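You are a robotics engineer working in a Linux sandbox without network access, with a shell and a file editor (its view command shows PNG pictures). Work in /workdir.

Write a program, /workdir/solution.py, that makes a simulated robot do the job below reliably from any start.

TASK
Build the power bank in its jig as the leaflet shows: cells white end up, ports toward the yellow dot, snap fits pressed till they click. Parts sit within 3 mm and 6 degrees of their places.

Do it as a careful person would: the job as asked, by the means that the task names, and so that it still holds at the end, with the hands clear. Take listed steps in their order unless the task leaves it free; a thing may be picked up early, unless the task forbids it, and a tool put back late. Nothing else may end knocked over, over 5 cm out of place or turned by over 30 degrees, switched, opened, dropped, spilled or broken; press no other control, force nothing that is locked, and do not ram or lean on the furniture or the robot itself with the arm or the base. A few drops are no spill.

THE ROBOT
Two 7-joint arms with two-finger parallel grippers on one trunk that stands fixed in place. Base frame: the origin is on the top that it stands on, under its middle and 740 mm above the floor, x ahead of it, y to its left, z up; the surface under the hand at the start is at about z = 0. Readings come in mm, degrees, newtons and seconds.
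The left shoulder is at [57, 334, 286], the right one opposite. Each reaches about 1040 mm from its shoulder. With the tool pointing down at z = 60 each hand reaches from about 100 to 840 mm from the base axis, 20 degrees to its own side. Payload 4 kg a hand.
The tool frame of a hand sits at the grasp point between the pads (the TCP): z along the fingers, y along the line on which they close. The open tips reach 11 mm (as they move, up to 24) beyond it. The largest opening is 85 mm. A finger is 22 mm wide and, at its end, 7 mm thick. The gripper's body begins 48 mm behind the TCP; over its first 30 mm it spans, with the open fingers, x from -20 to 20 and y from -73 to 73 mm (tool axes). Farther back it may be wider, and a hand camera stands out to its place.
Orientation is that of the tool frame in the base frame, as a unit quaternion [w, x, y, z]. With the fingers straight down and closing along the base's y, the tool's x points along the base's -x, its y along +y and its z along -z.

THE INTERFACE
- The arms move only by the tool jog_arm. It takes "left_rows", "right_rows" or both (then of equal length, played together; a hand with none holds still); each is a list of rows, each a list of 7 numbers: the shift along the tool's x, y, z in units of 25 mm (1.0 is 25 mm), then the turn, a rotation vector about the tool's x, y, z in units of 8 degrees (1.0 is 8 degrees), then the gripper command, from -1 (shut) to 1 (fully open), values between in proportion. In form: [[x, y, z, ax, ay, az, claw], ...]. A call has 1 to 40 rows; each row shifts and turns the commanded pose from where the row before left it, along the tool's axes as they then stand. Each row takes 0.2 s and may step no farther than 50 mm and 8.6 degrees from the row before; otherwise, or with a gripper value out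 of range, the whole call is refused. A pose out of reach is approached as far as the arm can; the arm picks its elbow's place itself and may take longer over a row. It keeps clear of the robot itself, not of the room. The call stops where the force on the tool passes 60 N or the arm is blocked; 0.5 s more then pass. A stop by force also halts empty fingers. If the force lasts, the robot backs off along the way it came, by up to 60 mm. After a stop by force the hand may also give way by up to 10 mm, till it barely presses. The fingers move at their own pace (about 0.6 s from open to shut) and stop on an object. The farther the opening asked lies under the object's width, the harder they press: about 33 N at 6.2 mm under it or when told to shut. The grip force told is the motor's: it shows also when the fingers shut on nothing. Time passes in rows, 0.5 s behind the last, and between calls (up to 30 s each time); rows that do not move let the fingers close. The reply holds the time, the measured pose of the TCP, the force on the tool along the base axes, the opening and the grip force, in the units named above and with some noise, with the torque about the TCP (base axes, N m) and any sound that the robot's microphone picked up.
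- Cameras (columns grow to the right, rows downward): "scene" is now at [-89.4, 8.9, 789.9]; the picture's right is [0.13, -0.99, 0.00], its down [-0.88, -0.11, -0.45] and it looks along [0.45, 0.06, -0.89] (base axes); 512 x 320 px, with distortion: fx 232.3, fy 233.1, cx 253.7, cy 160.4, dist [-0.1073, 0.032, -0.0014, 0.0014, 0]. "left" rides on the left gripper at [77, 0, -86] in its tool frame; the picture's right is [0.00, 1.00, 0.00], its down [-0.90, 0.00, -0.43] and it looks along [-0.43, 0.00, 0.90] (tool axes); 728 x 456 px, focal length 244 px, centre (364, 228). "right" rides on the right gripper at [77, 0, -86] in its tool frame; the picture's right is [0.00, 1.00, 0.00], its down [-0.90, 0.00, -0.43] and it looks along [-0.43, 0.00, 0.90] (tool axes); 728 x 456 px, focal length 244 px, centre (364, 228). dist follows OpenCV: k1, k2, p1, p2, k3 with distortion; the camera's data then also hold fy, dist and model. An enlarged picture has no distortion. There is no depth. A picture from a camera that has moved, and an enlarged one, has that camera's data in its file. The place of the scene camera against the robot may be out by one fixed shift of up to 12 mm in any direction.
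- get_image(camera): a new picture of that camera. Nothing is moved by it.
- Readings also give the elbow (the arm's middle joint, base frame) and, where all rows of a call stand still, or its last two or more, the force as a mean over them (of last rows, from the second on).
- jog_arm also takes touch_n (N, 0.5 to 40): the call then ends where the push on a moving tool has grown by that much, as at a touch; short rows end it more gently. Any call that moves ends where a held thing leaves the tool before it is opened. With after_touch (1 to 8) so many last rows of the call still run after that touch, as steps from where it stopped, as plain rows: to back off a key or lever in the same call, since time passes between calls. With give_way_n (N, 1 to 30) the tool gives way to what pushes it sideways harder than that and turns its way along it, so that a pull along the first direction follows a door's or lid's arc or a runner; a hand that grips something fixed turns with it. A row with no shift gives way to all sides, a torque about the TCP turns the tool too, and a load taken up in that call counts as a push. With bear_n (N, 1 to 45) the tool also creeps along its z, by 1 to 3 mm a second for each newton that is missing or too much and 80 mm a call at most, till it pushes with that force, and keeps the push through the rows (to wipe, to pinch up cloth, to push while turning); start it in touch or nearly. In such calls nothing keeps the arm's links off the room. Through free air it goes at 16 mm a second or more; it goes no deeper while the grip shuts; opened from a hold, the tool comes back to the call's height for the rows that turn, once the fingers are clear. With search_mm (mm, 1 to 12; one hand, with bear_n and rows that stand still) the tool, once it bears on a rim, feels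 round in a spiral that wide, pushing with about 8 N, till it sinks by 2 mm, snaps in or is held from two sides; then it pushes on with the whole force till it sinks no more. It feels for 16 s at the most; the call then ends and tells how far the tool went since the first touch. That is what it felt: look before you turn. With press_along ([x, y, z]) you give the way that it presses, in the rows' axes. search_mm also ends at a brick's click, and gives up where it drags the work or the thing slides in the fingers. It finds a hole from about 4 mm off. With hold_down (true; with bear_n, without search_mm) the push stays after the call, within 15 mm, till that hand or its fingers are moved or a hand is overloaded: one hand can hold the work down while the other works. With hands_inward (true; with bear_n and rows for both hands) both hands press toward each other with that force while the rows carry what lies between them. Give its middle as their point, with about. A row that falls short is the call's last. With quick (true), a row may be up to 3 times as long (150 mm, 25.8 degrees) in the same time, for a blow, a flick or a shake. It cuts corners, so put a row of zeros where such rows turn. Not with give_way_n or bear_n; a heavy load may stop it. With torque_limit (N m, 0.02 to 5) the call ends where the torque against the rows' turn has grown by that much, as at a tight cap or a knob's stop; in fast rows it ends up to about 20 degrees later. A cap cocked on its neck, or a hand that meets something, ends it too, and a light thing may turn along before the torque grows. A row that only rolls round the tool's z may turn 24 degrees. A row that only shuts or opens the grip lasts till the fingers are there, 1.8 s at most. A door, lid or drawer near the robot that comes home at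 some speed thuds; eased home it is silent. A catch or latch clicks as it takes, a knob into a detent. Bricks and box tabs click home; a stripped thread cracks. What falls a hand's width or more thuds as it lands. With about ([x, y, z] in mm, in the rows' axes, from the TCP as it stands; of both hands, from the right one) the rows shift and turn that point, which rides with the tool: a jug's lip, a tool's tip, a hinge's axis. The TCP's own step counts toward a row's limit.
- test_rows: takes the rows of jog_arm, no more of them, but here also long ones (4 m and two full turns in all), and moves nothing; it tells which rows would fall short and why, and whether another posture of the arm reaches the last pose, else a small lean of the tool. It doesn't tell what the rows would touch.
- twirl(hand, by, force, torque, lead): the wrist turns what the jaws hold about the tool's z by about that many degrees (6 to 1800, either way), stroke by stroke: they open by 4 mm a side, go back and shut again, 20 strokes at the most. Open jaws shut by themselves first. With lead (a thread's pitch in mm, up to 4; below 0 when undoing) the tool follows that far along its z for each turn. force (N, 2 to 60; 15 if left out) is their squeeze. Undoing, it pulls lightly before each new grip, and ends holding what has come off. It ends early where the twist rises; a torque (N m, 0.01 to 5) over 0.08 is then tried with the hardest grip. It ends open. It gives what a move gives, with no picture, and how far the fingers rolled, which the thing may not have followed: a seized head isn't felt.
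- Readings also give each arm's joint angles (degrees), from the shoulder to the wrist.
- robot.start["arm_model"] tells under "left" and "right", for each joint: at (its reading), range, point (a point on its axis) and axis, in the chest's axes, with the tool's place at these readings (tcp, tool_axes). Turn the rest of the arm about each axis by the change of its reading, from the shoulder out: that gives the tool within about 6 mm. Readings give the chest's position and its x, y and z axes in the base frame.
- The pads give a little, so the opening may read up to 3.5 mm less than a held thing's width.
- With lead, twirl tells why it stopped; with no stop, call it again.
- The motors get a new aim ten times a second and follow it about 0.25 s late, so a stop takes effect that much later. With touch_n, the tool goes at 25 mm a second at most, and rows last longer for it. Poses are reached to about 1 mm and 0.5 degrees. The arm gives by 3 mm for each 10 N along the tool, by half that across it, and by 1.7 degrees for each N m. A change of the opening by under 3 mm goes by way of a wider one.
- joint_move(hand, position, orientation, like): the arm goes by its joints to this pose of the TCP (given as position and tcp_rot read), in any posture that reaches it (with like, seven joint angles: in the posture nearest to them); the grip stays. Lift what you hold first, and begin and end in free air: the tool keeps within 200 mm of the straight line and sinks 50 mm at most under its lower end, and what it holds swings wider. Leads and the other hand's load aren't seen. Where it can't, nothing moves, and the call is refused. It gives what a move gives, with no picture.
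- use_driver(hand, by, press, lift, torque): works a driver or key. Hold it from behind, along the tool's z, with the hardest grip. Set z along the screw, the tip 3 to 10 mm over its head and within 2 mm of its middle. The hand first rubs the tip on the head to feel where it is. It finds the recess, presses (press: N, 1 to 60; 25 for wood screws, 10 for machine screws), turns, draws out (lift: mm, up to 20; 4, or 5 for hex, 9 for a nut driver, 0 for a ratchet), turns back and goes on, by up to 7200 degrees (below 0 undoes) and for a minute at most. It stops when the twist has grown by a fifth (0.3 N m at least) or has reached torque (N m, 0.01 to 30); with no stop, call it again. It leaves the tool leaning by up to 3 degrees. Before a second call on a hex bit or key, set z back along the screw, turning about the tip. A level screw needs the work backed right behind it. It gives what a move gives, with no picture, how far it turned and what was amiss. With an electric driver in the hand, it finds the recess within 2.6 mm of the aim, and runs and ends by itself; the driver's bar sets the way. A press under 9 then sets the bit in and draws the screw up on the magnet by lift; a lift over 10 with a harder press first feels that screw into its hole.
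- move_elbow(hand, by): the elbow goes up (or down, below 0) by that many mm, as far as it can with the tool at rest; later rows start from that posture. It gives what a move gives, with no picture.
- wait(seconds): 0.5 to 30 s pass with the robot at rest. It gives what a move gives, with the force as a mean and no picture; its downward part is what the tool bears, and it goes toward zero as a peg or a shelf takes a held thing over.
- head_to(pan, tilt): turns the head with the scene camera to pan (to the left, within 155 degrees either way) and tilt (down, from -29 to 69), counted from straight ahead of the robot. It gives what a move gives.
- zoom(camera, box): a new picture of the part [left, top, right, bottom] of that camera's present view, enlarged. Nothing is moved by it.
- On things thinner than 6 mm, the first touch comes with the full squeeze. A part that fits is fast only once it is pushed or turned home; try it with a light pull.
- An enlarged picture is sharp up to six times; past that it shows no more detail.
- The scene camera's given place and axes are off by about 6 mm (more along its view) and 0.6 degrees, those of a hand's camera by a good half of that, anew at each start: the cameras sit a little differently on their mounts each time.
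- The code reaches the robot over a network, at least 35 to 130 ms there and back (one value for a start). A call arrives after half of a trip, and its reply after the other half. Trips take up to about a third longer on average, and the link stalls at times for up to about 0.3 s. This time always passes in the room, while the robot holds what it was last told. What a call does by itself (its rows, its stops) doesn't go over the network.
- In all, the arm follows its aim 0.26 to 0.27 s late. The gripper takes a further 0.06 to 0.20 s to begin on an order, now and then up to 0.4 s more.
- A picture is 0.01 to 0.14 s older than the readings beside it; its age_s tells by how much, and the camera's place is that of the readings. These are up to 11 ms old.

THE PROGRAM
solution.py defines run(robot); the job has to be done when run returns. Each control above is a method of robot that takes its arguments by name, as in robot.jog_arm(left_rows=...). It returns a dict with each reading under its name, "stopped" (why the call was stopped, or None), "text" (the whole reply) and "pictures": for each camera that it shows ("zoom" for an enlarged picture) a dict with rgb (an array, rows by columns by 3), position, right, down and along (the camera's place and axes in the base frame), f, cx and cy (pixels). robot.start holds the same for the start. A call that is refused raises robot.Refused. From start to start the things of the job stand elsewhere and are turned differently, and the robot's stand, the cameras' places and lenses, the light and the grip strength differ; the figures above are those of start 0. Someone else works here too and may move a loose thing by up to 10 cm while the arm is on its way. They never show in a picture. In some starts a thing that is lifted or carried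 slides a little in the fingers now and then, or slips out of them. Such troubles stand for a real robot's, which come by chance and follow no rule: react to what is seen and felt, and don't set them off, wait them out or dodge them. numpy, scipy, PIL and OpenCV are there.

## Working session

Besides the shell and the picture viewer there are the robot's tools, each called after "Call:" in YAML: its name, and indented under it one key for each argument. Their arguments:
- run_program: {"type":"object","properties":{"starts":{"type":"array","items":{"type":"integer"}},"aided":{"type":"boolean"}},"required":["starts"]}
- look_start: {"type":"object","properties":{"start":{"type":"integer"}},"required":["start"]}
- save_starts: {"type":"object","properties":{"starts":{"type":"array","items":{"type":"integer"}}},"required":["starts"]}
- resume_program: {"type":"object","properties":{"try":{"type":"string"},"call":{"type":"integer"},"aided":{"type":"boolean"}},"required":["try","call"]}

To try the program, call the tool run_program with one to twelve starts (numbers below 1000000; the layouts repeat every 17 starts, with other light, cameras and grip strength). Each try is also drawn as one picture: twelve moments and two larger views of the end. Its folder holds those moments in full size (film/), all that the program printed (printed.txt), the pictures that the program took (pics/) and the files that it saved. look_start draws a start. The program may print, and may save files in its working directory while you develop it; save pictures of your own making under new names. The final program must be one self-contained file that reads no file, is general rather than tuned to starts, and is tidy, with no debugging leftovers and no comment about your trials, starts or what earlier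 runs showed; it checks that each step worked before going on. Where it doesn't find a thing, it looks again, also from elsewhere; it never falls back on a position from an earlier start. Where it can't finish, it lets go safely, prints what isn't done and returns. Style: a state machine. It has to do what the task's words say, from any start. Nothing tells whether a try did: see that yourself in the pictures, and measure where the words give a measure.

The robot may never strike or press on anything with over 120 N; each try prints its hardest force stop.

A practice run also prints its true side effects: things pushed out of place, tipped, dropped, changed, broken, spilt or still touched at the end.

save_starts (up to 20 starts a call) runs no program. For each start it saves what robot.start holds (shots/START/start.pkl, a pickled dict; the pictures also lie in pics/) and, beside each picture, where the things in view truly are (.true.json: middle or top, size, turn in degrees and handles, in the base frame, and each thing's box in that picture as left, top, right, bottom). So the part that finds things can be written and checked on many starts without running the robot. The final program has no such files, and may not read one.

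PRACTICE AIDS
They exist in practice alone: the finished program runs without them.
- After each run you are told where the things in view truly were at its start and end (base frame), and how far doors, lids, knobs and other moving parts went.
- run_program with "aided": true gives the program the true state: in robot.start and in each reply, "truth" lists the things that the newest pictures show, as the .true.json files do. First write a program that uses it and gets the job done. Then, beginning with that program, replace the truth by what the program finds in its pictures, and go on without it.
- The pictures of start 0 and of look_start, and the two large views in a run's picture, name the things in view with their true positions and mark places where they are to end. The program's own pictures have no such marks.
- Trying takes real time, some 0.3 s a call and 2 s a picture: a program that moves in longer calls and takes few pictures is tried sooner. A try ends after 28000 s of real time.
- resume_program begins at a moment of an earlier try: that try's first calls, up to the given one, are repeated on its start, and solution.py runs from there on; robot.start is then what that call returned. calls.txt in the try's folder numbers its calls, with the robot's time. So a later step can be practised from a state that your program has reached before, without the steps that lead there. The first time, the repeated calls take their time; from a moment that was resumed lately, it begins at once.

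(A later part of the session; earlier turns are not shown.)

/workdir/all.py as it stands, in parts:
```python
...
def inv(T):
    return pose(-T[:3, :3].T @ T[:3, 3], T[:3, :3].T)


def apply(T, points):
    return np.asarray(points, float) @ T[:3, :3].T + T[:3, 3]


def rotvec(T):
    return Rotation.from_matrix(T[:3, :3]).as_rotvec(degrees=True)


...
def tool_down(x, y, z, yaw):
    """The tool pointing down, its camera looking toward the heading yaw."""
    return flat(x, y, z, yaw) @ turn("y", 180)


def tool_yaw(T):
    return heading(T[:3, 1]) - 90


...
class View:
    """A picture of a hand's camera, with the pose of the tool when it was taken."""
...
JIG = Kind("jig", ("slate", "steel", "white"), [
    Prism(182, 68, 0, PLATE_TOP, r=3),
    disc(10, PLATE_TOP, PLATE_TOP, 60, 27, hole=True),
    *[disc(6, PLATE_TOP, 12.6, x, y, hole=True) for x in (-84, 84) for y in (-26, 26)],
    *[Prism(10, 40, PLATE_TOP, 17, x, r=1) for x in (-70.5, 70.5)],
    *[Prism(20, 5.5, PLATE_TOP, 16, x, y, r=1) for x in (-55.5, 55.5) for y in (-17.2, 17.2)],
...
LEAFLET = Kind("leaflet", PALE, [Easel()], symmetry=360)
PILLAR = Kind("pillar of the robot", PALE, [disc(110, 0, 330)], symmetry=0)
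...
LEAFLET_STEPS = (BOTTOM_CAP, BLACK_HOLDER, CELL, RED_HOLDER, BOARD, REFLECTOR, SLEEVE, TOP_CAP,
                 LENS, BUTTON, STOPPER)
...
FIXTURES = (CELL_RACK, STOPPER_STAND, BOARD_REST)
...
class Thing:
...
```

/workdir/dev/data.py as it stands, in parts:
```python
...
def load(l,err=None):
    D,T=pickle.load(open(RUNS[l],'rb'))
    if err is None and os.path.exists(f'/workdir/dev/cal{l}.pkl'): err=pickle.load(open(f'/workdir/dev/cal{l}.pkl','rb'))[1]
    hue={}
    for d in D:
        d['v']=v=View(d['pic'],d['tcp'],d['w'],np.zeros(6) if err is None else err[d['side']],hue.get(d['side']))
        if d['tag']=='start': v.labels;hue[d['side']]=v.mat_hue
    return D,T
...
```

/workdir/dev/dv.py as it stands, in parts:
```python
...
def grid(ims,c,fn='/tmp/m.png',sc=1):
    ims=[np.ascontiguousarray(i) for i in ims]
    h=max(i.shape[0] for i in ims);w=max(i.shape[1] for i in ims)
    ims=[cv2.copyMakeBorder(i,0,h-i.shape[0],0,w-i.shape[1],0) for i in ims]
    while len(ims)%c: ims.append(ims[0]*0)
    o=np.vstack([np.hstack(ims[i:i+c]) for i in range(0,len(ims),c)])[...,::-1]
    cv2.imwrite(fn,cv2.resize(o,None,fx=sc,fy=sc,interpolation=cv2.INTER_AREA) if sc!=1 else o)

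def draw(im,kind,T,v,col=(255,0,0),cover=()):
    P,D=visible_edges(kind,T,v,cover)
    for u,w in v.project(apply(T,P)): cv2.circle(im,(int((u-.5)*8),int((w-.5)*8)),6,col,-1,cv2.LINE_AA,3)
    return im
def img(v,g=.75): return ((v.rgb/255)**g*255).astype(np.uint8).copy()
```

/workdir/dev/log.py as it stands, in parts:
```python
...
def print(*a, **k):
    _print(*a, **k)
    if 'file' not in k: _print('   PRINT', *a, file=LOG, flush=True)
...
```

```bash
cd /workdir; cat > dev/lg.sh <<'E'
#!/bin/bash
# lg.sh run from_pattern lines
awk -v p="$2" 'f||$0~p{f=1;print}' runs/$1/log.txt | grep -v "^     view\|update 0\.[0-9]s *$" | head -${3:-80} | sed 's/stopped in row \([0-9]*\) ([a-z]* hand): the force on the tool changed.*/TOUCH \1/; s/jog_a/j/; s/  */ /g; s/ real=.*//; s/ yaw 0.0 tilt 0.0//g; s/tilt 0.0 lvl 0.0 //g; s/touch_n/t/; s/, .give_way_n.: 1//' | cut -c1-${4:-160}
E
chmod +x dev/lg.sh; dev/lg.sh 018_start34 "^CARRY red" 150
```

```text
CARRY red cell holder@0 t=584
 #334 588.0 l j n=18 [380.5 32.1 135.4] w 22.7 F [ 0.2 -0.5 -0.2] 
 held case 41 red cell holder moved [0.27 0.13 0.17] [ 0. 0.12 -0.05] support 0.98 n 127 0.9s
 goal [380.18 30.05 83.1 ] tool z 109.67
INSERT red cell holder@0 t=589
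 #337 590.9 l j n=1 [380.4 32.3 123.8] w 22.7 F [-0.7 0.5 -0.9] 
 #338 591.8 l joint n=0 [380.3 31.1 122.8] w 22.7 F [-1.2 0. -0.2] 
 #339 595.1 l j n=12 {'t': 3} [380.3 30.5 109.3] w 22.7 F [-1. 0.2 0.8] TOUCH 12
 #340 596.3 l j n=2 [380.3 30.5 109.3] w 32.2 F [0.5 0.4 0.3] 
 #341 597.3 l j n=2 [380.9 30.7 132.6] w 32.2 F [0.4 0.6 0. ] 
PRESS red cell holder@0 t=597
 #342 598.7 l j n=2 [380.9 30.8 132.4] w 0.1 F [-0.3 0. -0.2] 
 #343 599.5 l j n=1 [380.1 30.4 126.4] w 0.1 F [-0.3 0.6 -0.5] 
 #344 601.6 l j n=7 {'t': 2} [380.2 29.8 121. ] w 0.1 F [-0.4 -0.1 -0.4] TOUCH 7
 #345 603.4 l j n=6 {'bear_n': 20} [380.2 29.9 120.9] w 0.1 F [-1.2 2.5 20.1] 
 #346 604.2 l j n=1 [379.5 30.8 121. ] w 0.1 F [ 1. -1.2 4.3] 
 press home z 120.90 []
ADVANCE red cell holder@0 t=604
CHOOSE charge board@0 t=604
 #348 610.9 l j n=18 [ 155.9 -199. 118.5] w 18.8 F [-0.4 -1.1 0.4] 
 grasp left charge board [ 174.2 -252.7 6.5] yaw 163.5 s 0.87 tool [ 144.44 -243.91 28.27] yaw -196 lean -0 open 19 w 7.0 detours 0 cost 235
EXAMINE charge board@0 t=611
 update 1.2s 
 #351 614.6 l j n=3 [ 142.2 -241.8 67.9] w 18.8 F [-0.7 -0.1 0. ] 
 #352 615.5 l joint n=0 [ 144.4 -243.7 77.5] w 18.8 F [ 0.7 0.5 -0.4] 
 measure case 43 charge board [ 174.2 -252.7 6.5] yaw 163.5 s 0.87 -> charge board [ 175. -252.7 6.5] yaw 163.6 s 0.85 3.3s
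 grasp left charge board [ 175. -252.7 6.5] yaw 163.6 s 0.85 tool [ 144.94 -243.9 30.29] yaw -196 lean -15 open 19 w 7.0 detours 1 cost 241
TAKE charge board@0 t=616
 #355 621.3 l j n=2 [ 156.3 -246.7 74.8] w 18.8 F [-0.2 0. 0.3] 
 #356 622.3 l j n=2 [ 147.9 -245.5 43. ] w 18.8 F [-0.3 -0.4 -0.3] 
 #357 624.0 l j n=5 {'t': 5} [ 144.7 -244.6 30.6] w 18.8 F [ 0.7 -0.2 -0.1] 
 #358 625.1 l j n=2 [ 144.7 -244.3 30.3] w 6.8 F [0.4 0.4 0.4] 
 #359 626.5 l j n=4 [ 145.1 -243.9 54.6] w 6.8 F [ 0.4 -0.4 0.1] 
CARRY charge board@0 t=626
 #362 631.0 l j n=9 [ 183.6 -324.4 66.3] w 6.8 F [ 0. -0.2 -0.6] 
 held case 44 charge board moved [ 0.12 0.11 -0.32] [ 0. -0.23 0.05] support 0.92 n 235 1.3s
 goal [ 215. -325. 0.] tool z 30.28
SET_DOWN charge board@0 t=632
 #365 634.6 l j n=2 [ 183.1 -324.6 35. ] w 6.8 F [-1.2 -0.2 0.3] 
 #366 636.8 l j n=9 {'t': 2} [ 182.9 -324.5 30.5] w 6.8 F [ 0. -0.7 0.7] TOUCH 8
 #367 638.0 l j n=2 [ 183.4 -325. 30.6] w 16.2 F [-0.1 0.1 0.4] 
 #368 639.6 l j n=5 [ 194.6 -324.4 73.5] w 16.2 F [-0.2 0.2 -0.1] 
CHOOSE charge board@0 t=640
 #370 641.7 l j n=6 [ 183.1 -370.2 127.2] w 19.2 F [-0.8 -1. 0.4] 
 grasp left charge board [ 215. -325. 6.5] yaw 180.0 s 0.80 tool [ 184. -325. 28.27] yaw -180 lean -0 open 19 w 7.0 detours 0 cost 15
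EXAMINE charge board@0 t=642
 update 1.8s 
 #373 646.0 l j n=3 [ 183.2 -324.6 77.5] w 19.2 F [-0.3 0. 0. ] 
 measure case 46 charge board [ 215. -325. 6.5] yaw 180.0 s 0.80 -> charge board [ 214.6 -324.5 6.5] yaw 179.9 s 0.91 3.8s
 grasp left charge board [ 214.6 -324.5 6.5] yaw 179.9 s 0.91 tool [ 183.63 -324.49 28.27] yaw -180 lean -0 open 19 w 7.0 detours 0 cost -32
TAKE charge board@0 t=647
 #376 651.8 l j n=1 [ 183.6 -324.7 77.4] w 19.2 F [-0.2 0.3 -0.4] 
 #377 652.8 l j n=2 [ 183.7 -324.5 44.1] w 19.2 F [-0.9 -0.5 -0.6] 
 #378 654.6 l j n=6 {'t': 5} [ 183.4 -323.9 27.8] w 19.2 F [-0.7 0.8 0. ] 
 #379 655.8 l j n=2 [ 183.5 -324. 27.8] w 6.9 F [ 0. 0.7 -0.5] 
 #380 657.4 l j n=4 [ 182.5 -323.8 51.2] w 6.9 F [0.7 0.2 0. ] 
CARRY charge board@0 t=657
 #382 662.6 l j n=22 [379.4 62.2 143.7] w 6.9 F [-0.6 0.9 0.8] 
 held case 47 charge board moved [0.13 0.19 0.09] [-0. -0.04 0.02] support 0.89 n 212 1.0s
 goal [380.18 30.05 97.2 ] tool z 125.03
INSERT charge board@0 t=664
 #385 665.7 l j n=1 [379.9 62.7 132.2] w 6.9 F [0.1 0.7 0.2] 
 #386 666.5 l joint n=0 [380.6 61.8 132.3] w 6.9 F [ 0.4 -0.7 -0.3] 
 #387 668.8 l j n=7 {'t': 3} [380.4 61. 125. ] w 6.9 F [0. 0. 0.8] HEARD snap TOUCH 7
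 #388 670.0 l j n=2 [380.5 61. 125. ] w 16.3 F [ 0.9 -0.9 0.4] 
 #389 671.0 l j n=2 [380.3 61.3 141.6] w 16.3 F [-0.6 -0.2 -0.4] 
PRESS charge board@0 t=671
 #390 672.5 l j n=2 [380.4 61.3 141.4] w 0.0 F [ 0.3 -0.6 0.5] 
 #391 673.3 l j n=1 [380.1 49.9 140.5] w 0.0 F [0.2 0. 0.3] 
 #392 675.3 l j n=7 {'t': 2} [380.5 49.7 134.1] w 0.0 F [ 0. 0.2 -0.1] TOUCH 7
 #393 677.1 l j n=6 {'bear_n': 12} [380.9 49.7 133.8] w 0.0 F [-0.3 0.9 12. ] 
 #394 677.9 l j n=1 [380.4 50.9 136.1] w 0.0 F [0.6 0.4 1. ] 
 press home z 134.00 ['snap']
ADVANCE charge board@0 t=678
CHOOSE torch reflector@-40 t=678
 #396 682.0 l j n=14 [440.7 67.2 119. ] w 26.9 F [-0.2 -0.2 0.8] 
 grasp left torch reflector [442. 110.4 5.5] lvl 0.0 s 0.70 tool [441.99 110.36 27.4 ] yaw -180 lean -0 open 27 w 14.8 detours 0 cost 2
EXAMINE torch reflector@-40 t=682
 update 2.4s 
 #399 686.7 l j n=3 [440.7 110.9 69.7] w 26.9 F [ 0.2 0.7 -0.1] 
 #400 687.5 l joint n=0 [442.2 110. 75.5] w 26.9 F [-0.4 0.3 0. ] 
 measure case 49 torch reflector [442. 110.4 5.5] lvl 0.0 s 0.70 -> torch reflector [441.1 110.1 5.5] lvl 0.0 s 0.66 0.7s
 grasp left torch reflector [441.1 110.1 5.5] lvl 0.0 s 0.80 tool [441.05 110.09 27.4 ] yaw -180 lean -0 open 27 w 14.8 detours 0 cost -44
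TAKE torch reflector@-40 t=689
 #403 690.3 l j n=1 [441.2 110.1 75.3] w 26.9 F [ 0.9 0.5 -0.6] 
 #404 691.3 l j n=2 [441.5 110. 42.1] w 26.9 F [0.1 1.2 0.3] 
 #405 693.1 l j n=6 {'t': 5} [440.9 110.6 27.8] w 26.9 F [0.4 0.6 0.2] 
 #406 694.3 l j n=2 [440.8 110.6 27.7] w 14.9 F [-0.1 0.5 -0.3] 
 #407 695.7 l j n=4 [440.9 110.7 51. ] w 14.9 F [ 0.7 0.1 -0.3] 
CARRY torch reflector@-40 t=696
 #409 699.6 l j n=15 [380.3 -9.5 145.1] w 14.9 F [-0.4 0.5 -0.6] 
 held case 50 torch reflector moved [ 0.28 0.14 -0.59] [-0. -0.53 -0. ] support 1.00 n 68 0.5s
 goal [380.12 -9.95 98.8 ] tool z 126.01
INSERT torch reflector@-40 t=701
 #412 702.1 l j n=1 [379.8 -9.7 132.3] w 14.9 F [-0.7 0.4 0.4] 
 #413 704.4 l j n=7 {'t': 3} [380.2 -10.1 126.4] w 14.9 F [0.1 0.3 1. ] HEARD snap TOUCH 7
 #414 705.8 l j n=2 [380.1 -10.1 126.3] w 23.6 F [-0.1 -0.7 0.8] 
 #415 707.0 l j n=2 [380.3 -9.4 141.2] w 23.6 F [-0.2 -0.8 -0.8] 
PRESS torch reflector@-40 t=707
 #416 708.4 l j n=2 [380.3 -9.4 141.1] w 0.1 F [-0.6 -0.4 0.5] 
 #417 709.2 l j n=1 [380.3 -9.6 139.7] w 0.1 F [ 0.9 0.5 -0.3] 
 #418 711.1 l j n=7 {'t': 2} [380.5 -10. 133.8] w 0.1 F [-0.1 -0.9 0.6] TOUCH 6
 #419 712.9 l j n=6 {'bear_n': 10} [381.4 -10.7 133.3] w 0.1 F [-0.2 0.4 10. ] 
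 #420 713.7 l j n=1 [379.8 -10.4 136.7] w 0.1 F [-0.3 -0.5 -0.5] 
 press home z 133.60 ['snap']
ADVANCE torch reflector@-40 t=714
CHOOSE sleeve@0 t=714
 #422 718.5 l j n=20 [342.1 469.6 359.5] w 0.1 F [-0.9 0.5 -0.7] 
 #423 719.5 l joint n=0 [340. 469.4 364.2] w 0.1 F [-0.1 -0.1 0.1] 
 #425 722.6 r j n=11 [ 506. -261.7 205.9] w 40.0 F [-0.1 0.3 0.1] 
 grasp right sleeve [ 460.5 -252. 46. ] yaw 76.5 s 0.87 tool [ 460.5 -251.98 87.79] yaw -104 lean -0 open 40 w 28.0 detours 0 cost 19
EXAMINE sleeve@0 t=723
 update 2.1s 
 #428 727.2 r j n=3 [ 461.8 -250.9 156.9] w 40.0 F [ 0. -0.2 0.2] 
 measure case 52 sleeve [ 460.5 -252. 46. ] yaw 76.5 s 0.87 -> sleeve [ 460.8 -252.5 46. ] yaw 77.2 s 0.87 2.5s
 grasp right sleeve [ 460.8 -252.5 46. ] yaw 77.2 s 0.87 tool [ 460.77 -252.53 87.79] yaw -103 lean -0 open 40 w 28.0 detours 0 cost -46
TAKE sleeve@0 t=728
 #431 731.8 r j n=1 [ 461.7 -251.1 156.6] w 40.0 F [0.2 0.6 0.1] 
 #432 732.8 r j n=2 [ 462.2 -250.8 123.5] w 40.0 F [ 0.5 -0.1 -0.4] 
 #433 733.7 r joint n=0 [ 460.5 -252.1 122.9] w 40.0 F [ 0.4 0.7 -0.1] 
 #434 736.7 r j n=12 {'t': 5} [ 460.6 -252.8 88.1] w 40.0 F [ 0.6 0.3 -0.4] 
 #435 738.1 r j n=2 [ 460.6 -252.8 88. ] w 28.0 F [-0.3 -0.6 0.4] 
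 #436 739.5 r j n=4 [ 461. -252.6 112.4] w 28.0 F [ 0.4 -0.6 -1.4] 
CARRY sleeve@0 t=740
 #438 744.9 r j n=22 [381.1 29.5 213.3] w 28.0 F [ 0.5 -0.1 -1.8] 
 held case 53 sleeve moved [0.11 0.07 0.45] [ 0. 0.03 -0.19] support 0.95 n 299 1.1s
 goal [380.18 30.05 19.2 ] tool z 107.75
INSERT sleeve@0 t=746
 #441 748.0 r j n=1 [380.1 29.7 202.7] w 28.0 F [ 0.4 -0.2 -1.1] 
 #442 748.9 r joint n=0 [380.2 29.6 201.5] w 28.0 F [ 0. 0. -0.6] 
 #443 757.3 r j n=39 {'t': 3} [380. 29.3 108.3] w 27.3 F [-0.1 -0.5 -1.1] 
 #444 758.5 r j n=2 [380.1 29.3 108.3] w 36.9 F [ 0. -0.3 -0.1] 
 #445 759.7 r j n=3 [379.9 29.1 143.4] w 36.9 F [ 0. -0.1 0.8] 
PRESS sleeve@0 t=760
 #446 761.1 r j n=2 [379.8 29.2 143.4] w 18.7 F [0.3 0.7 0.6] 
 #447 761.9 r j n=1 [379.9 29.2 143.4] w 18.7 F [-0.5 0.1 -0.8] 
 #448 762.8 r joint n=0 [379.9 29.8 141.3] w 18.7 F [-0.9 -0.1 -0.1] 
 #449 764.7 r j n=7 {'t': 2} [380.6 30.4 136.4] w 18.7 F [ 0.1 -0.3 1.6] TOUCH 6
 #450 766.5 r j n=6 {'bear_n': 20} [380.9 30.5 134.3] w 19.6 F [-1.6 -1.3 20.1] HEARD snap 
 #451 767.3 r j n=1 [380.3 29.9 135.1] w 18.8 F [0.6 1.7 5.1] 
 press home z 135.50 ['snap']
ADVANCE sleeve@0 t=767
CHOOSE top cap@0 t=767
 #453 770.1 r j n=9 [220.9 -88.8 116.3] w 40.2 F [ 0.8 -0.5 0.4] 
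 grasp right top cap [183.6 -63.1 5. ] yaw 60.0 s 0.98 tool [183.6 -63.1 27.8] yaw -120 lean -0 open 40 w 27.9 detours 0 cost -2
EXAMINE top cap@0 t=770
 #456 772.8 r j n=3 [181.9 -65.2 65.4] w 40.2 F [ 0. -0.1 0. ] 
 #457 773.7 r joint n=0 [184. -63.2 73.7] w 40.2 F [0.5 0.3 0.7] 
 measure case 55 top cap [183.6 -63.1 5. ] yaw 60.0 s 0.98 -> top cap [184.5 -62.2 5. ] yaw 60.5 s 0.91 3.0s
 grasp right top cap [184.5 -62.2 5. ] yaw 60.5 s 0.91 tool [184.49 -62.23 27.8 ] yaw -120 lean -0 open 40 w 27.9 detours 0 cost -39
```

```bash
cd /workdir; dev/lg.sh 018_start34 "^TAKE top" 60; grep -n "^[A-Z]" runs/018_start43/log.txt | awk '{print $1,$2,$3,$(NF-2),$(NF-1),$NF}' | grep -v "^[0-9]*:\(EXAMINE\|TAKE\|CARRY\|PRESS\|INSPECT\|INSERT\)" | cut -d: -f2 | tr '\n' ';' | cut -c1-5000
```

```text
TAKE top cap@0 t=775
 #460 778.7 r j n=1 [184.8 -62. 73.8] w 40.2 F [ 0. -0.1 0.6] 
 #461 779.7 r j n=2 [184.2 -62.4 40.8] w 40.2 F [1.5 0.5 0.5] 
 #462 781.3 r j n=5 {'t': 5} [184.4 -62.2 27.7] w 40.2 F [0.4 1. 0.5] 
 #463 782.8 r j n=2 [184.4 -62.2 27.6] w 27.5 F [0.3 0.1 0.2] 
 #464 784.1 r j n=4 [184.6 -62.3 51.6] w 27.5 F [ 0.8 0.1 -0.6] 
CARRY top cap@0 t=784
 #466 788.0 r j n=15 [381. 28.9 154. ] w 27.5 F [1.3 0. 0.3] 
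 held case 56 top cap moved [-0.02 0.06 -0.05] [-0. 0.01 0.07] support 0.96 n 249 1.4s
 goal [380.18 30.05 108.1 ] tool z 135.75
INSERT top cap@0 t=789
 #469 791.3 r j n=1 [380.1 29. 141.8] w 27.5 F [-0.3 0. -0.8] 
 #470 792.2 r joint n=0 [380. 30.6 141.8] w 27.5 F [ 0.3 -0.3 -1. ] 
 #471 794.2 r j n=6 {'t': 3} [380.5 30.7 137.2] w 27.5 F [ 0.2 -0.5 1.4] TOUCH 6
 #472 795.4 r j n=2 [380.5 30.7 137.1] w 37.1 F [-0.1 -0.3 0. ] 
 #473 796.4 r j n=2 [380.2 30.3 150.6] w 37.1 F [-0.1 -0.2 0. ] 
PRESS top cap@0 t=796
 #474 797.9 r j n=2 [380.2 30.4 150.4] w 0.0 F [ 0.7 -0.8 0.1] 
 #475 798.7 r j n=1 [380.4 36.1 148.1] w 0.0 F [0. 0. 0.5] 
 #476 800.3 r j n=7 {'t': 2} [380.3 35.9 143.4] w 0.0 F [-0.7 -0.1 0.2] TOUCH 5
 #477 802.1 r j n=6 {'bear_n': 24} [380.1 36.5 142.3] w 0.0 F [-0.8 -0.8 23.3] HEARD snap 
 #478 802.9 r j n=1 [380.1 36.1 142.4] w 0.0 F [-0.4 1.3 9.9] 
 #479 804.1 r j n=3 [379. -16.5 141.8] w 0.0 F [ 0.4 6.7 12.2] 
 #480 805.0 r joint n=0 [380.7 -20.4 148.1] w 0.0 F [-0.2 -0.6 -0.6] 
 #481 806.9 r j n=7 {'t': 2} [380.5 -20. 142.2] w 0.0 F [-0.5 -0.6 1. ] TOUCH 7
 #482 808.7 r j n=6 {'bear_n': 24} [380.2 -20.6 141.7] w 0.0 F [ 0.1 -0.8 23.9] 
 #483 809.5 r j n=1 [379.5 -21.5 141.8] w 0.0 F [0.2 1.5 7.6] 
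 #484 811.1 r j n=5 [380.9 73.7 144.1] w 0.0 F [ 0.1 -8.3 17.1] HEARD pop 
 #485 812.0 r joint n=0 [380.2 80.4 147.5] w 0.0 F [-0.1 0.2 -0.1] 
 #486 813.7 r j n=7 {'t': 2} [380.2 80.7 143.3] w 0.0 F [ 0.2 -0.2 -0.1] TOUCH 6
 #487 815.5 r j n=6 {'bear_n': 24} [381.1 82.9 141.7] w 0.0 F [-0.9 -0.6 24.8] 
 #488 816.3 r j n=1 [381. 82.9 142.1] w 0.0 F [-0.7 2.2 10.1] 
 #489 817.3 r j n=2 [379. 40.2 142.1] w 0.0 F [-0.6 9.2 13.3] 
 #490 818.2 r joint n=0 [380.3 35.7 147.8] w 0.0 F [ 1. -0.3 -1. ] HEARD snap 
 #491 820.2 r j n=7 {'t': 2} [380.4 36.4 142.1] w 0.0 F [ 0.2 0.6 -0.2] TOUCH 7
 #492 822.0 r j n=6 {'bear_n': 32} [380.2 36.5 141.9] w 0.0 F [ 0.3 -1.5 30.8] 
 #493 822.8 r j n=1 [379.4 35.2 141.9] w 0.0 F [ 0.2 0.4 15.7] 
 #494 824.1 r j n=3 [378.2 -15.7 143.1] w 0.0 F [-1. 8.1 20.3] HEARD pop, pop 
 #495 825.1 r joint n=0 [379.9 -19.9 148.2] w 0.0 F [-0.6 0.6 0.7] HEARD snap 
 #496 826.9 r j n=7 {'t': 2} [380. -19.9 142.8] w 0.0 F [-0.5 0.3 1.3] TOUCH 6
 #497 828.7 r j n=6 {'bear_n': 32} [379.9 -20.2 141.5] w 0.0 F [-0.1 -1.9 31.5] HEARD snap 
 #498 829.6 r j n=1 [379.5 -21.1 141.6] w 0.0 F [ 0. -0.3 16. ] 
 #499 831.3 r j n=5 [374.4 -6.6 141.8] w 0.0 F [-0.4 1.3 2.9] HEARD pop, pop stopped in row 5 (right hand): the arm was blocked; the commanded pose is now the m
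 PRINT PRESS: stopped in row 5 (right hand): the arm was blocked; the commanded pose is now the measured one
 #500 832.5 r j n=3 [373.3 -5.3 172.6] w 0.0 F [ 0.3 -0.5 -0.5] 
INSPECT top cap@0 t=832
 #502 834.8 r j n=6 [426.3 40.6 235.2] w 41.7 F [0.4 0.1 0.2] 
 #506 837.7 r j n=5 [379.2 32.3 188.6] w 41.7 F [-0.7 0.7 0.1] 
 #507 838.5 r joint n=0 [380.2 29.9 187.9] w 41.7 F [ 0.1 -0.6 -0.4] 
 measure case 57 top cap [380.2 30. 113.1] yaw 89.9 tilt 0.0 lvl 108.1 s 1.00 -> top cap [377.7 60. 121.8] yaw -91.4 tilt 9.5 lvl 106.3 s 0.25 6.2s
SEARCH top cap@0 t=840
 #511 847.5 r j n=4 [380.5 -11. 230.2] w 41.7 F [0.5 0.4 0. ] 
 update 3.2s 
 + dust stopper [409.7 98.9 7. ] yaw 88.0 s 0.78
 + dust stopper [410.1 80. 7. ] yaw 88.0 s 0.79
 + dust stopper [409.8 62.2 7. ] yaw 88.0 s 0.84 
 update 0.6s (12.0,) 
 update 0.6s (np.float64(109.8),) 
 update 0.6s (np.float64(111.2),) 
CHOOSE top cap@0 t=849
SURVEY bottom cap@0 t=0 real=0 cpu=1;CHOOSE bottom cap@0 t=72 real=112 cpu=38;ADVANCE bottom cap@0 t=140 real=183 cpu=44;CHOOSE black cell t=140 real=183 cpu=44;CHOOSE black cell t=143 real=188 cpu=44;ADVANCE black cell t=186 real=246 cpu=58;CHOOSE cell@-51 t=186 t=186 real=246 cpu=58;CHOOSE cell@-51 t=191 t=191 real=252 cpu=60;ADVANCE cell@-51 t=223 t=223 real=305 cpu=66;CHOOSE cell@-31 t=223 t=223 real=305 cpu=66;ADVANCE cell@-31 t=256 t=256 real=349 cpu=70;CHOOSE cell@-10 t=256 t=256 real=349 cpu=70;CHOOSE cell@-10 t=265 t=265 real=365 cpu=77;CHOOSE cell@-10 t=281 t=281 real=389 cpu=82;CHOOSE cell@-10 t=302 t=302 real=424 cpu=96;CHOOSE cell@-10 t=320 t=320 real=450 cpu=105;ADVANCE cell@-10 t=392 t=392 real=556 cpu=117;CHOOSE cell@10 t=392 t=392 real=556 cpu=117;ADVANCE cell@10 t=436 t=436 real=628 cpu=129;CHOOSE cell@31 t=436 t=436 real=628 cpu=129;ADVANCE cell@31 t=484 t=484 real=702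 cpu=143;CHOOSE cell@51 t=484 t=484 real=702 cpu=143;ADVANCE cell@51 t=526 t=526 real=774 cpu=156;CHOOSE red cell t=526 real=774 cpu=156;ADVANCE red cell t=574 real=858 cpu=171;CHOOSE charge board@0 t=574 real=858 cpu=171;ADVANCE charge board@0 t=636 real=981 cpu=189;CHOOSE torch reflector@-40 t=636 real=981 cpu=189;ADVANCE torch reflector@-40 t=686 real=1091 cpu=208;CHOOSE sleeve@0 t=686 t=686 real=1091 cpu=208;ADVANCE sleeve@0 t=753 t=753 real=1207 cpu=231;CHOOSE top cap@0 t=753 real=1207 cpu=231;CHOOSE top cap@0 t=774 real=1260 cpu=248;ADVANCE top cap@0 t=837 real=1389 cpu=270;CHOOSE torch lens@-40 t=837 real=1389 cpu=270;CHOOSE torch lens@-40 t=858 real=1453 cpu=286;ADVANCE torch lens@-40 t=906 real=1533 cpu=305;CHOOSE button@-8 t=906 t=906 real=1533 cpu=305;CHOOSE button@-8 t=932 t=932 real=1581 cpu=323;SEARCH button@-8 t=1070 t=1070 real=1845 cpu=459;CHOOSE button@-8 t=1084 t=1084 real=1860 cpu=460;SEARCH button@-8 t=1232 t=1232 real=2140 cpu=611;CHOOSE button@-8 t=1248 t=1248 real=2154 cpu=613;SEARCH button@-8 t=1407 t=1407 real=2483 cpu=792;CHOOSE button@-8 t=1423 t=1423 real=2500 cpu=793;SEARCH button@-8 t=1590 t=1590 real=2840 cpu=997;CHOOSE button@-8 t=1604 t=1604 real=2856 cpu=999;SEARCH button@-8 t=1763 t=1763 real=3181 cpu=1191;CHOOSE button@-8 t=1776 t=1776 real=3196 cpu=1194;SEARCH button@-8 t=1937 t=1937 real=3515 cpu=1369;CHOOSE button@-8 t=1950 t=1950 real=3527 cpu=1369;SEARCH button@-8 t=2110 t=2110 real=3853 cpu=1566;CHOOSE button@-8 t=2132 t=2132 real=3874 cpu=1567;SEARCH button@-8 t=2285 t=2285 real=4189 cpu=1735;CHOOSE button@-8 t=2299 t=2299 real=4204 cpu=1735;SEARCH button@-8 t=2468 t=2468 real=4572 cpu=1947;CHOOSE button@-8 t=2484 t=2484 real=4586 cpu=1948;SEARCH button@-8 t=2626 t=2626 real=4856 cpu=2090;CHOOSE button@-8 t=2640 t=2640 real=4873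 cpu=2094;SEARCH button@-8 t=2792 t=2792 real=5188 cpu=2264;CHOOSE button@-8 t=2811 t=2811 real=5206 cpu=2264;SEARCH button@-8 t=2965 t=2965 real=5530 cpu=2431;CHOOSE button@-8 t=2983 t=2983 real=5555 cpu=2436;SEARCH button@-8 t=3135 t=3135 real=5889 cpu=2601;CHOOSE button@-8 t=3150 t=3150 real=5907 cpu=2603;SEARCH button@-8 t=3277 t=3277 real=6170 cpu=2732;CHOOSE button@-8 t=3291 t=3291 real=6183 cpu=2733;SEARCH button@-8 t=3443 t=3443 real=6511 cpu=2903;CHOOSE button@-8 t=3459 t=3459 real=6526 cpu=2904;SEARCH button@-8 t=3617 t=3617 real=6847 cpu=3080;CHOOSE button@-8 t=3634 t=3634 real=6867 cpu=3081;SEARCH button@-8 t=3804 t=3804 real=7277 cpu=3288;WITHDRAW button@-8 t=3804 t=3804 real=7277 cpu=3288;
```

View /workdir/runs/018_start43/film.png

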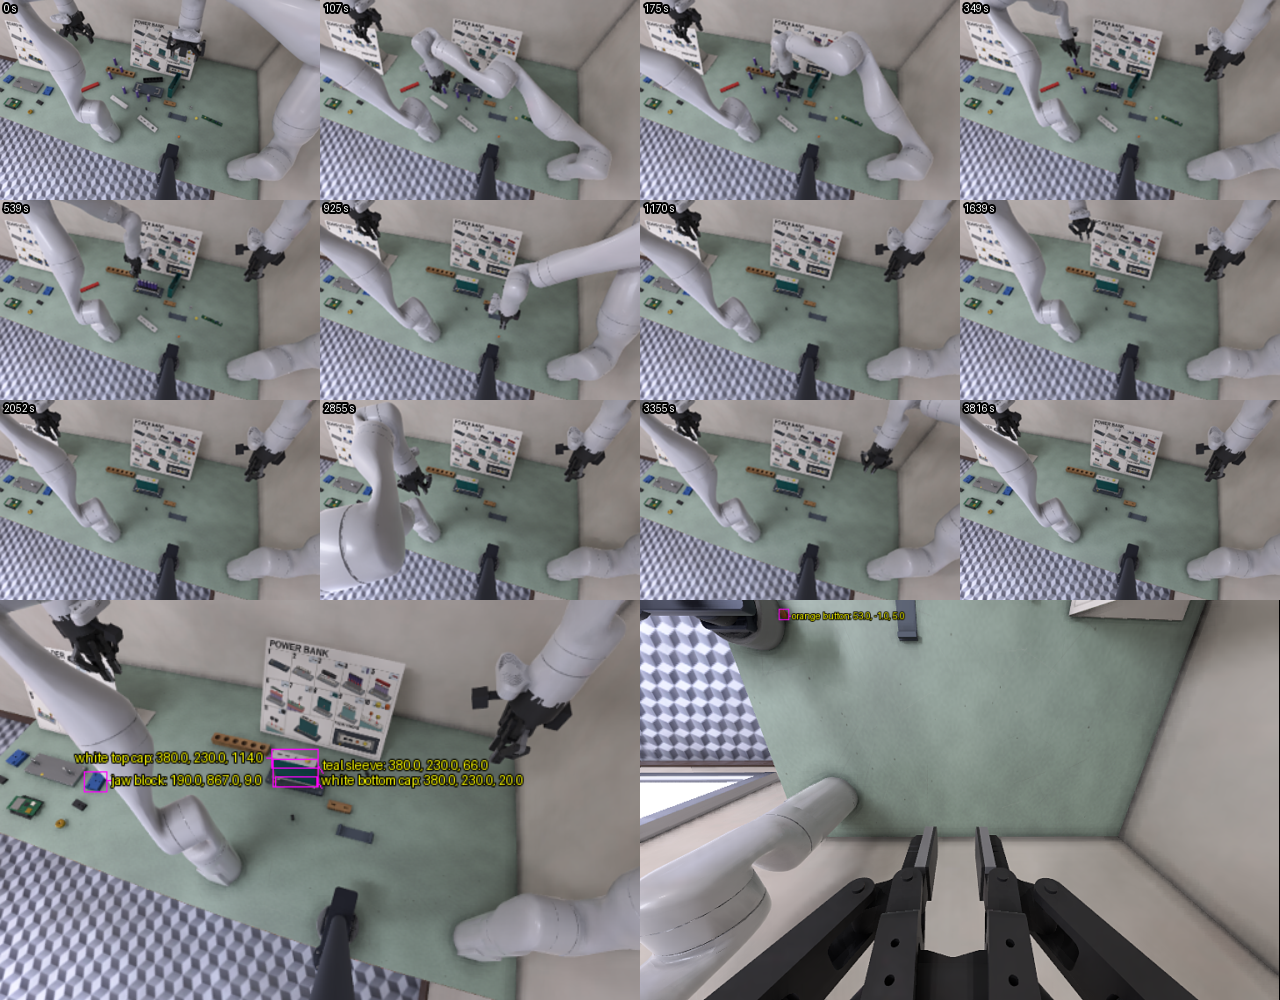

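```bash
cd /workdir; grep -n "button\|stopper" runs/018_start43/log.txt | cut -c1-150 | head -50; dev/lg.sh 018_start43 "^CHOOSE button" 30 260
```

```text
44:      + dust stopper [251.2 -34.5   7. ] yaw -4.0 tilt 0.0 lvl 0.0 s 0.56
45:      + dust stopper [263.5 -33.6   7. ] yaw 0.0 tilt 0.0 lvl 0.0 s 0.53 
55:      + dust stopper [252.5 199.6   7. ] yaw 24.0 tilt 0.0 lvl 0.0 s 0.86
56:      + dust stopper [412.5 261.2   7. ] yaw 84.0 tilt 0.0 lvl 0.0 s 0.59 
58:      - dust stopper [251.2 -34.5   7. ] yaw -4.0 tilt 0.0 lvl 0.0 s 0.56
59:      - dust stopper [263.5 -33.6   7. ] yaw 0.0 tilt 0.0 lvl 0.0 s 0.53
62:      + stopper stand [326.   77.3   5. ] yaw 90.0 tilt 0.0 lvl 0.0 s 0.92
64:      + button [146.4 -18.5   4.5] yaw 0.0 tilt 0.0 lvl 0.0 s 0.79
65:      + dust stopper [462.  25.   7.] yaw 36.0 tilt 0.0 lvl 0.0 s 0.75 
67:      - dust stopper [412.5 261.2   7. ] yaw 84.0 tilt 0.0 lvl 0.0 s 0.59
189:      + dust stopper [404.2 234.1   7. ] yaw 88.0 tilt 0.0 lvl 0.0 s 0.74
190:      + dust stopper [400.5 257.3   7. ] yaw 108.0 tilt 0.0 lvl 0.0 s 0.73 
220:   grasp right dust stopper [404.2 234.1   7. ] yaw 88.0 tilt 0.0 lvl 0.0 s 0.74 tool [404.16 234.09  31.4 ] yaw -92 lean -0 open 21 w 9.1 detours
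224:      + dust stopper [402.5 214.1   7. ] yaw 104.0 tilt 0.0 lvl 0.0 s 0.74 
227:   measure case 17 dust stopper [404.2 234.1   7. ] yaw 88.0 tilt 0.0 lvl 0.0 s 0.74 -> dust stopper [402.1 246.8  30.1] yaw 135.9 tilt 0.0 lvl 23
228:   measure case 18 dust stopper [402.5 214.1   7. ] yaw 104.0 tilt 0.0 lvl 0.0 s 0.74 -> dust stopper [402.  229.5  31.5] yaw 104.2 tilt 0.0 lvl 2
231:   grasp right dust stopper [402.5 214.1   7. ] yaw 104.0 tilt 0.0 lvl 0.0 s 0.74 tool [402.51 214.08  31.4 ] yaw -76 lean -0 open 21 w 9.1 detour
235:      + dust stopper [406.1 195.1   7. ] yaw 8.0 tilt 0.0 lvl 0.0 s 0.71
236:      + dust stopper [400.4 261.7   7. ] yaw 84.0 tilt 0.0 lvl 0.0 s 0.78 
239:   measure case 20 dust stopper [402.5 214.1   7. ] yaw 104.0 tilt 0.0 lvl 0.0 s 0.74 -> dust stopper [398.2 224.9  30.7] yaw 104.1 tilt 0.0 lvl 2
240:   PRINT The dust stopper is not where it was seen.
244:      - dust stopper [402.5 214.1   7. ] yaw 104.0 tilt 0.0 lvl 0.0 s 0.74
247:   grasp right dust stopper [406.1 195.1   7. ] yaw 8.0 tilt 0.0 lvl 0.0 s 0.71 tool [406.15 195.07  31.4 ] yaw -172 lean -0 open 21 w 9.1 detours
253:   measure case 23 dust stopper [406.1 195.1   7. ] yaw 8.0 tilt 0.0 lvl 0.0 s 0.71 -> dust stopper [394.4 198.4   7. ] yaw 120.8 tilt 180.0 lvl 0
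254:   PRINT The dust stopper is not where it was seen.
258:      - dust stopper [406.1 195.1   7. ] yaw 8.0 tilt 0.0 lvl 0.0 s 0.71
261:   grasp right dust stopper [400.4 261.7   7. ] yaw 84.0 tilt 0.0 lvl 0.0 s 0.78 tool [400.4  261.65  31.4 ] yaw -96 lean -0 open 21 w 9.1 detours
267:   measure case 26 dust stopper [400.4 261.7   7. ] yaw 84.0 tilt 0.0 lvl 0.0 s 0.78 -> dust stopper [400.  267.8  30.5] yaw 89.3 tilt 180.0 lvl 2
661:CHOOSE button@-8 t=906 real=1533 cpu=305
663:   grasp right button [146.4 -18.5   4.5] yaw 0.0 tilt 0.0 lvl 0.0 s 0.79 tool [146.44 -18.48  29.2 ] yaw -90 lean -0 open 24 w 11.9 detours 0 cos
664:EXAMINE button@-8 t=925 real=1566 cpu=320
670:   measure case 61 button [146.4 -18.5   4.5] yaw 0.0 tilt 0.0 lvl 0.0 s 0.79 -> button [166.6 -41.1   4.5] yaw 0.0 tilt 0.0 lvl 0.0 s 0.21 0.9s
671:   PRINT The button is not where it was seen.
675:      + button [52.6 -0.7  4.5] yaw 0.0 tilt 0.0 lvl 0.0 s 0.77 
676:      - button [146.4 -18.5   4.5] yaw 0.0 tilt 0.0 lvl 0.0 s 0.79
677:CHOOSE button@-8 t=932 real=1581 cpu=323
698:SEARCH button@-8 t=1070 real=1845 cpu=459
702:CHOOSE button@-8 t=1084 real=1860 cpu=460
723:SEARCH button@-8 t=1232 real=2140 cpu=611
727:CHOOSE button@-8 t=1248 real=2154 cpu=613
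752:SEARCH button@-8 t=1407 real=2483 cpu=792
757:CHOOSE button@-8 t=1423 real=2500 cpu=793
781:SEARCH button@-8 t=1590 real=2840 cpu=997
786:CHOOSE button@-8 t=1604 real=2856 cpu=999
812:SEARCH button@-8 t=1763 real=3181 cpu=1191
816:CHOOSE button@-8 t=1776 real=3196 cpu=1194
837:SEARCH button@-8 t=1937 real=3515 cpu=1369
841:      + dust stopper [461.1  24.9   7. ] yaw 44.0 tilt 0.0 lvl 0.0 s 0.74 
842:      - dust stopper [462.  25.   7.] yaw 36.0 tilt 0.0 lvl 0.0 s 0.70
843:CHOOSE button@-8 t=1950 real=3527 cpu=1369
CHOOSE button@-8 t=906
 #492 924.6 r j n=13 [191.2 -18.1 118.5] w 23.9 F [ 0.9 -0.3 -0.4] 
 grasp right button [146.4 -18.5 4.5] lvl 0.0 s 0.79 tool [146.44 -18.48 29.2 ] yaw -90 lean -0 open 24 w 11.9 detours 0 cost 4
EXAMINE button@-8 t=925
 #495 927.2 r j n=3 [145.2 -19.5 67.8] w 23.9 F [-0.2 -0.1 -1.1] 
 #496 928.1 r joint n=0 [147. -18.3 74.4] w 23.9 F [-0.7 -0.1 0.1] 
 measure case 61 button [146.4 -18.5 4.5] lvl 0.0 s 0.79 -> button [166.6 -41.1 4.5] lvl 0.0 s 0.21 0.9s
 PRINT The button is not where it was seen.
 #499 931.1 r j n=2 [147. -19.3 163.9] w 23.9 F [-0.1 -0.4 0.4] 
 update 1.4s 
 + button [52.6 -0.7 4.5] lvl 0.0 s 0.77 
 - button [146.4 -18.5 4.5] lvl 0.0 s 0.79
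CHOOSE button@-8 t=932
 #502 test_rows right right hand would fall short: row 6, 7 (row 6: the arm would meet the robot's body; short by 23.0 mm and 0.0 degrees; no clear posture reaches the last pose from here)
 #503 test_rows right right hand would fall short: row 5, 6 (row 5: the arm would meet the robot's body; short by 26.0 mm and 0.0 degrees; no clear posture reaches the last pose from here)
 #504 test_rows right right hand would fall short: row 8, 9 (row 8: the arm would meet the robot's body; short by 23.0 mm and 0.0 degrees; no clear posture reaches the last pose from here)
 #505 test_rows right right hand would fall short: row 25, 26 (row 25: the arm would meet the robot's body; short by 26.0 mm and 0.0 degrees; no clear posture reaches the last pose from here)
 #507 994.7 r j n=14 [ 340.2 -210.1 364.3] w 23.9 F [0.3 0.4 0.8] 
 #508 test_rows left left hand would fall short: row 28, 29 (row 28: the arm would meet the robot's body; short by 25.0 mm and 0.0 degrees; no clear posture reaches the last pose from here)
 #509 test_rows left left hand would fall short: row 27, 28 (row 27: the arm would meet the robot's body; short by 27.0 mm and 0.0 degrees; no clear posture reaches the last pose from here)
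 #510 test_rows left left hand would fall short: row 16, 17 (row 16: the arm would meet the robot's body; short by 49.0 mm and 0.0 degrees; no clear posture reaches the last pose from here)
 #511 test_rows left left hand would fall short: row 27, 28 (row 27: the arm would meet the robot's body; short by 27.0 mm and 0.0 degrees; no clear posture reaches the last pose from here)
 #512 test_rows left left hand would fall short: row 16, 17 (row 16: the arm would meet the robot's body; short by 46.0 mm and 0.0 degrees; no clear posture reaches the last pose from here)
 #514 1028.5 l j n=3 [340.3 664.5 364.6] w 23.9 F [-0.9 -0.2 0.5] 
 #515 test_rows right right hand would fall short: row 15, 16 (row 15: the arm would meet the robot's body; short by 29.0 mm and 0.0 degrees; no clear posture reaches the last pose from here)
 #517 1034.3 r j n=3 [ 340. -209.8 364.1] w 23.9 F [-0.8 -0.4 0.1] 
 #519 1042.1 l j n=3 [340.2 664.5 364.6] w 23.9 F [-0.5 0. 0.6] 
 #520 test_rows right right hand would fall short: row 15, 16 (row 15: the arm would meet the robot's body; short by 11.0 mm and 0.0 degrees; no clear posture reaches the last pose from here)
 #521 test_rows right right hand would fall short: row 19, 20 (row 19: the arm would meet the robot's body; short by 9.0 mm and 0.0 degrees; no clear posture reaches the last pose from here)
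 #522 test_rows right right hand would fall short: row 14, 15 (row 14: the arm would meet the robot's body; short by 23.0 mm and 0.0 degrees; no clear posture reaches the last pose from here)
```

```bash
cd /workdir; cat > dev/r.py <<'E'
from dv import *
K={k.name:k for k in LEAFLET_STEPS+FIXTURES+(JIG,LEAFLET,PILLAR)}
class Run:
    def __init__(s,name):
        f=glob.glob('/workdir/runs/*%s*/data.pkl'%name)[-1];s.V,s.C=pickle.load(open(f,'rb'))[:2]
        s.err={d['side']:d['err'] for d in s.V}
    def view(s,n):
        d=s.V[n];pic={**d['pic'],'rgb':cv2.imdecode(d['pic']['rgb'],1)}
        return View(pic,d['tcp'],d['w'],s.err[d['side']],d['hue'])
def things(l): return [Thing(K[n],T,sc,ex) for n,T,sc,ex in l]
E
cat > /tmp/a.py <<'E'
from r import *
R=Run('018_start34');ims=[]
for c in (15,22,28,34):
    _,(n,),name,held,new=R.C[c];v=R.view(n);k=K[name]
    im=img(v);draw(im,k,v.tool@held,v,(255,0,0));draw(im,k,v.tool@new,v,(0,255,0));ims.append(im)
    tr=[t for t in R.V[n]['truth'] if 'cell' in t['name'] and t['centre'][2]>70]
    print(c,v.tool[:3,3],rotvec(inv(tool_down(0,0,0,tool_yaw(v.tool)))@v.tool),apply(v.tool@held,k.middle),apply(v.tool@new,k.middle),tr)
grid(ims,2)
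E
PYTHONPATH=dev timeout 100 python3 /tmp/a.py
```

```text
Traceback (most recent call last):
  File "/tmp/a.py", line 1, in <module>
    from r import *
  File "/workdir/dev/r.py", line 1, in <module>
    from dv import *
  File "/workdir/dev/dv.py", line 3, in <module>
    exec(compile(''.join(open(f).read() for f in sorted(glob.glob('/workdir/src/[a-y]_*.py'))),'/workdir/all.py','exec'))
    ~~~~^^^^^^^^^^^^^^^^^^^^^^^^^^^^^^^^^^^^^^^^^^^^^^^^^^^^^^^^^^^^^^^^^^^^^^^^^^^^^^^^^^^^^^^^^^^^^^^^^^^^^^^^^^^^^^^^^
  File "/workdir/all.py", line 13, in <module>
    import cv2
ModuleNotFoundError: No module named 'cv2'
```

View /tmp/m.png

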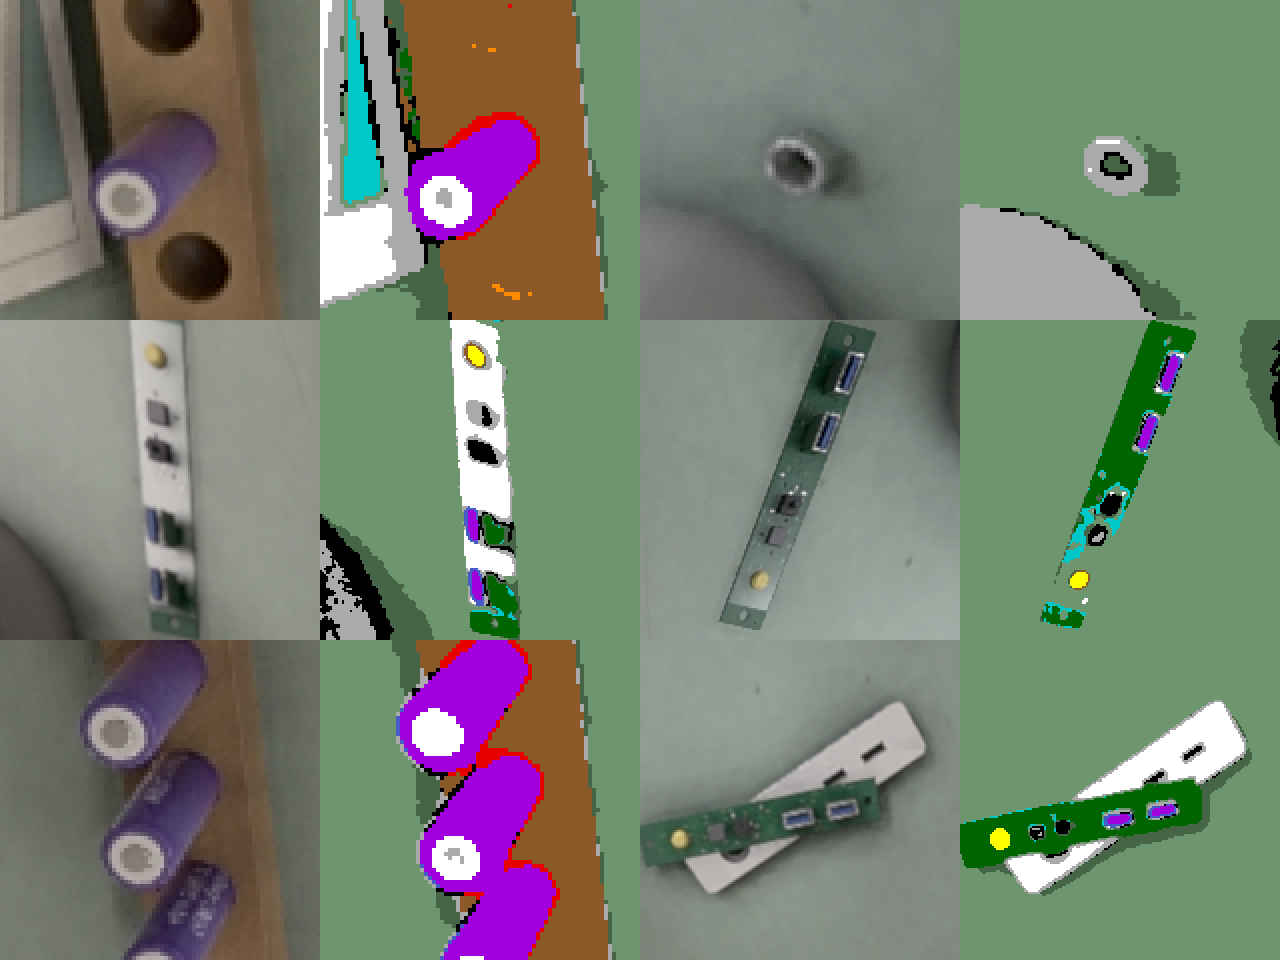

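```bash
cd /workdir; cp /tmp/a.py dev/a.py; timeout 100 python3 dev/a.py
```

```text
15 [379.2  -1.3 128.9] [ 0.05 -0.02 -0.  ] [379.17  -1.04  96.  ] [379.22  -0.94  96.05] [{'name': 'purple cell', 'centre': [379.0, -2.0, 96.0], 'size': [18.0, 18.0, 66.0], 'yaw': -112.0, 'tilt': 0, 'foot_top_z': [63.0, 129.0]}]
22 [379.8  40.1 126.6] [0.09 0.04 0.  ] [379.85  39.9   93.3 ] [379.53  37.02  93.22] [{'name': 'purple cell', 'centre': [380.0, 40.0, 93.0], 'size': [18.0, 18.0, 66.0], 'yaw': -115.0, 'tilt': 0, 'foot_top_z': [60.0, 126.0]}]
28 [379.2  61.9 128.3] [-0.06 -0.1   0.  ] [379.16  61.66  95.12] [379.02  55.95  97.37] [{'name': 'purple cell', 'centre': [379.0, 63.0, 94.0], 'size': [18.0, 18.0, 66.0], 'yaw': 47.0, 'tilt': 1, 'foot_top_z': [61.0, 127.0]}]
34 [380.1  61.7 128.5] [ 0.16 -0.1  -0.  ] [380.19  60.99  95.4 ] [380.16  56.91  96.53] [{'name': 'purple cell', 'centre': [380.0, 63.0, 95.0], 'size': [18.0, 18.0, 66.0], 'yaw': 2.0, 'tilt': 0, 'foot_top_z': [62.0, 128.0]}]
```

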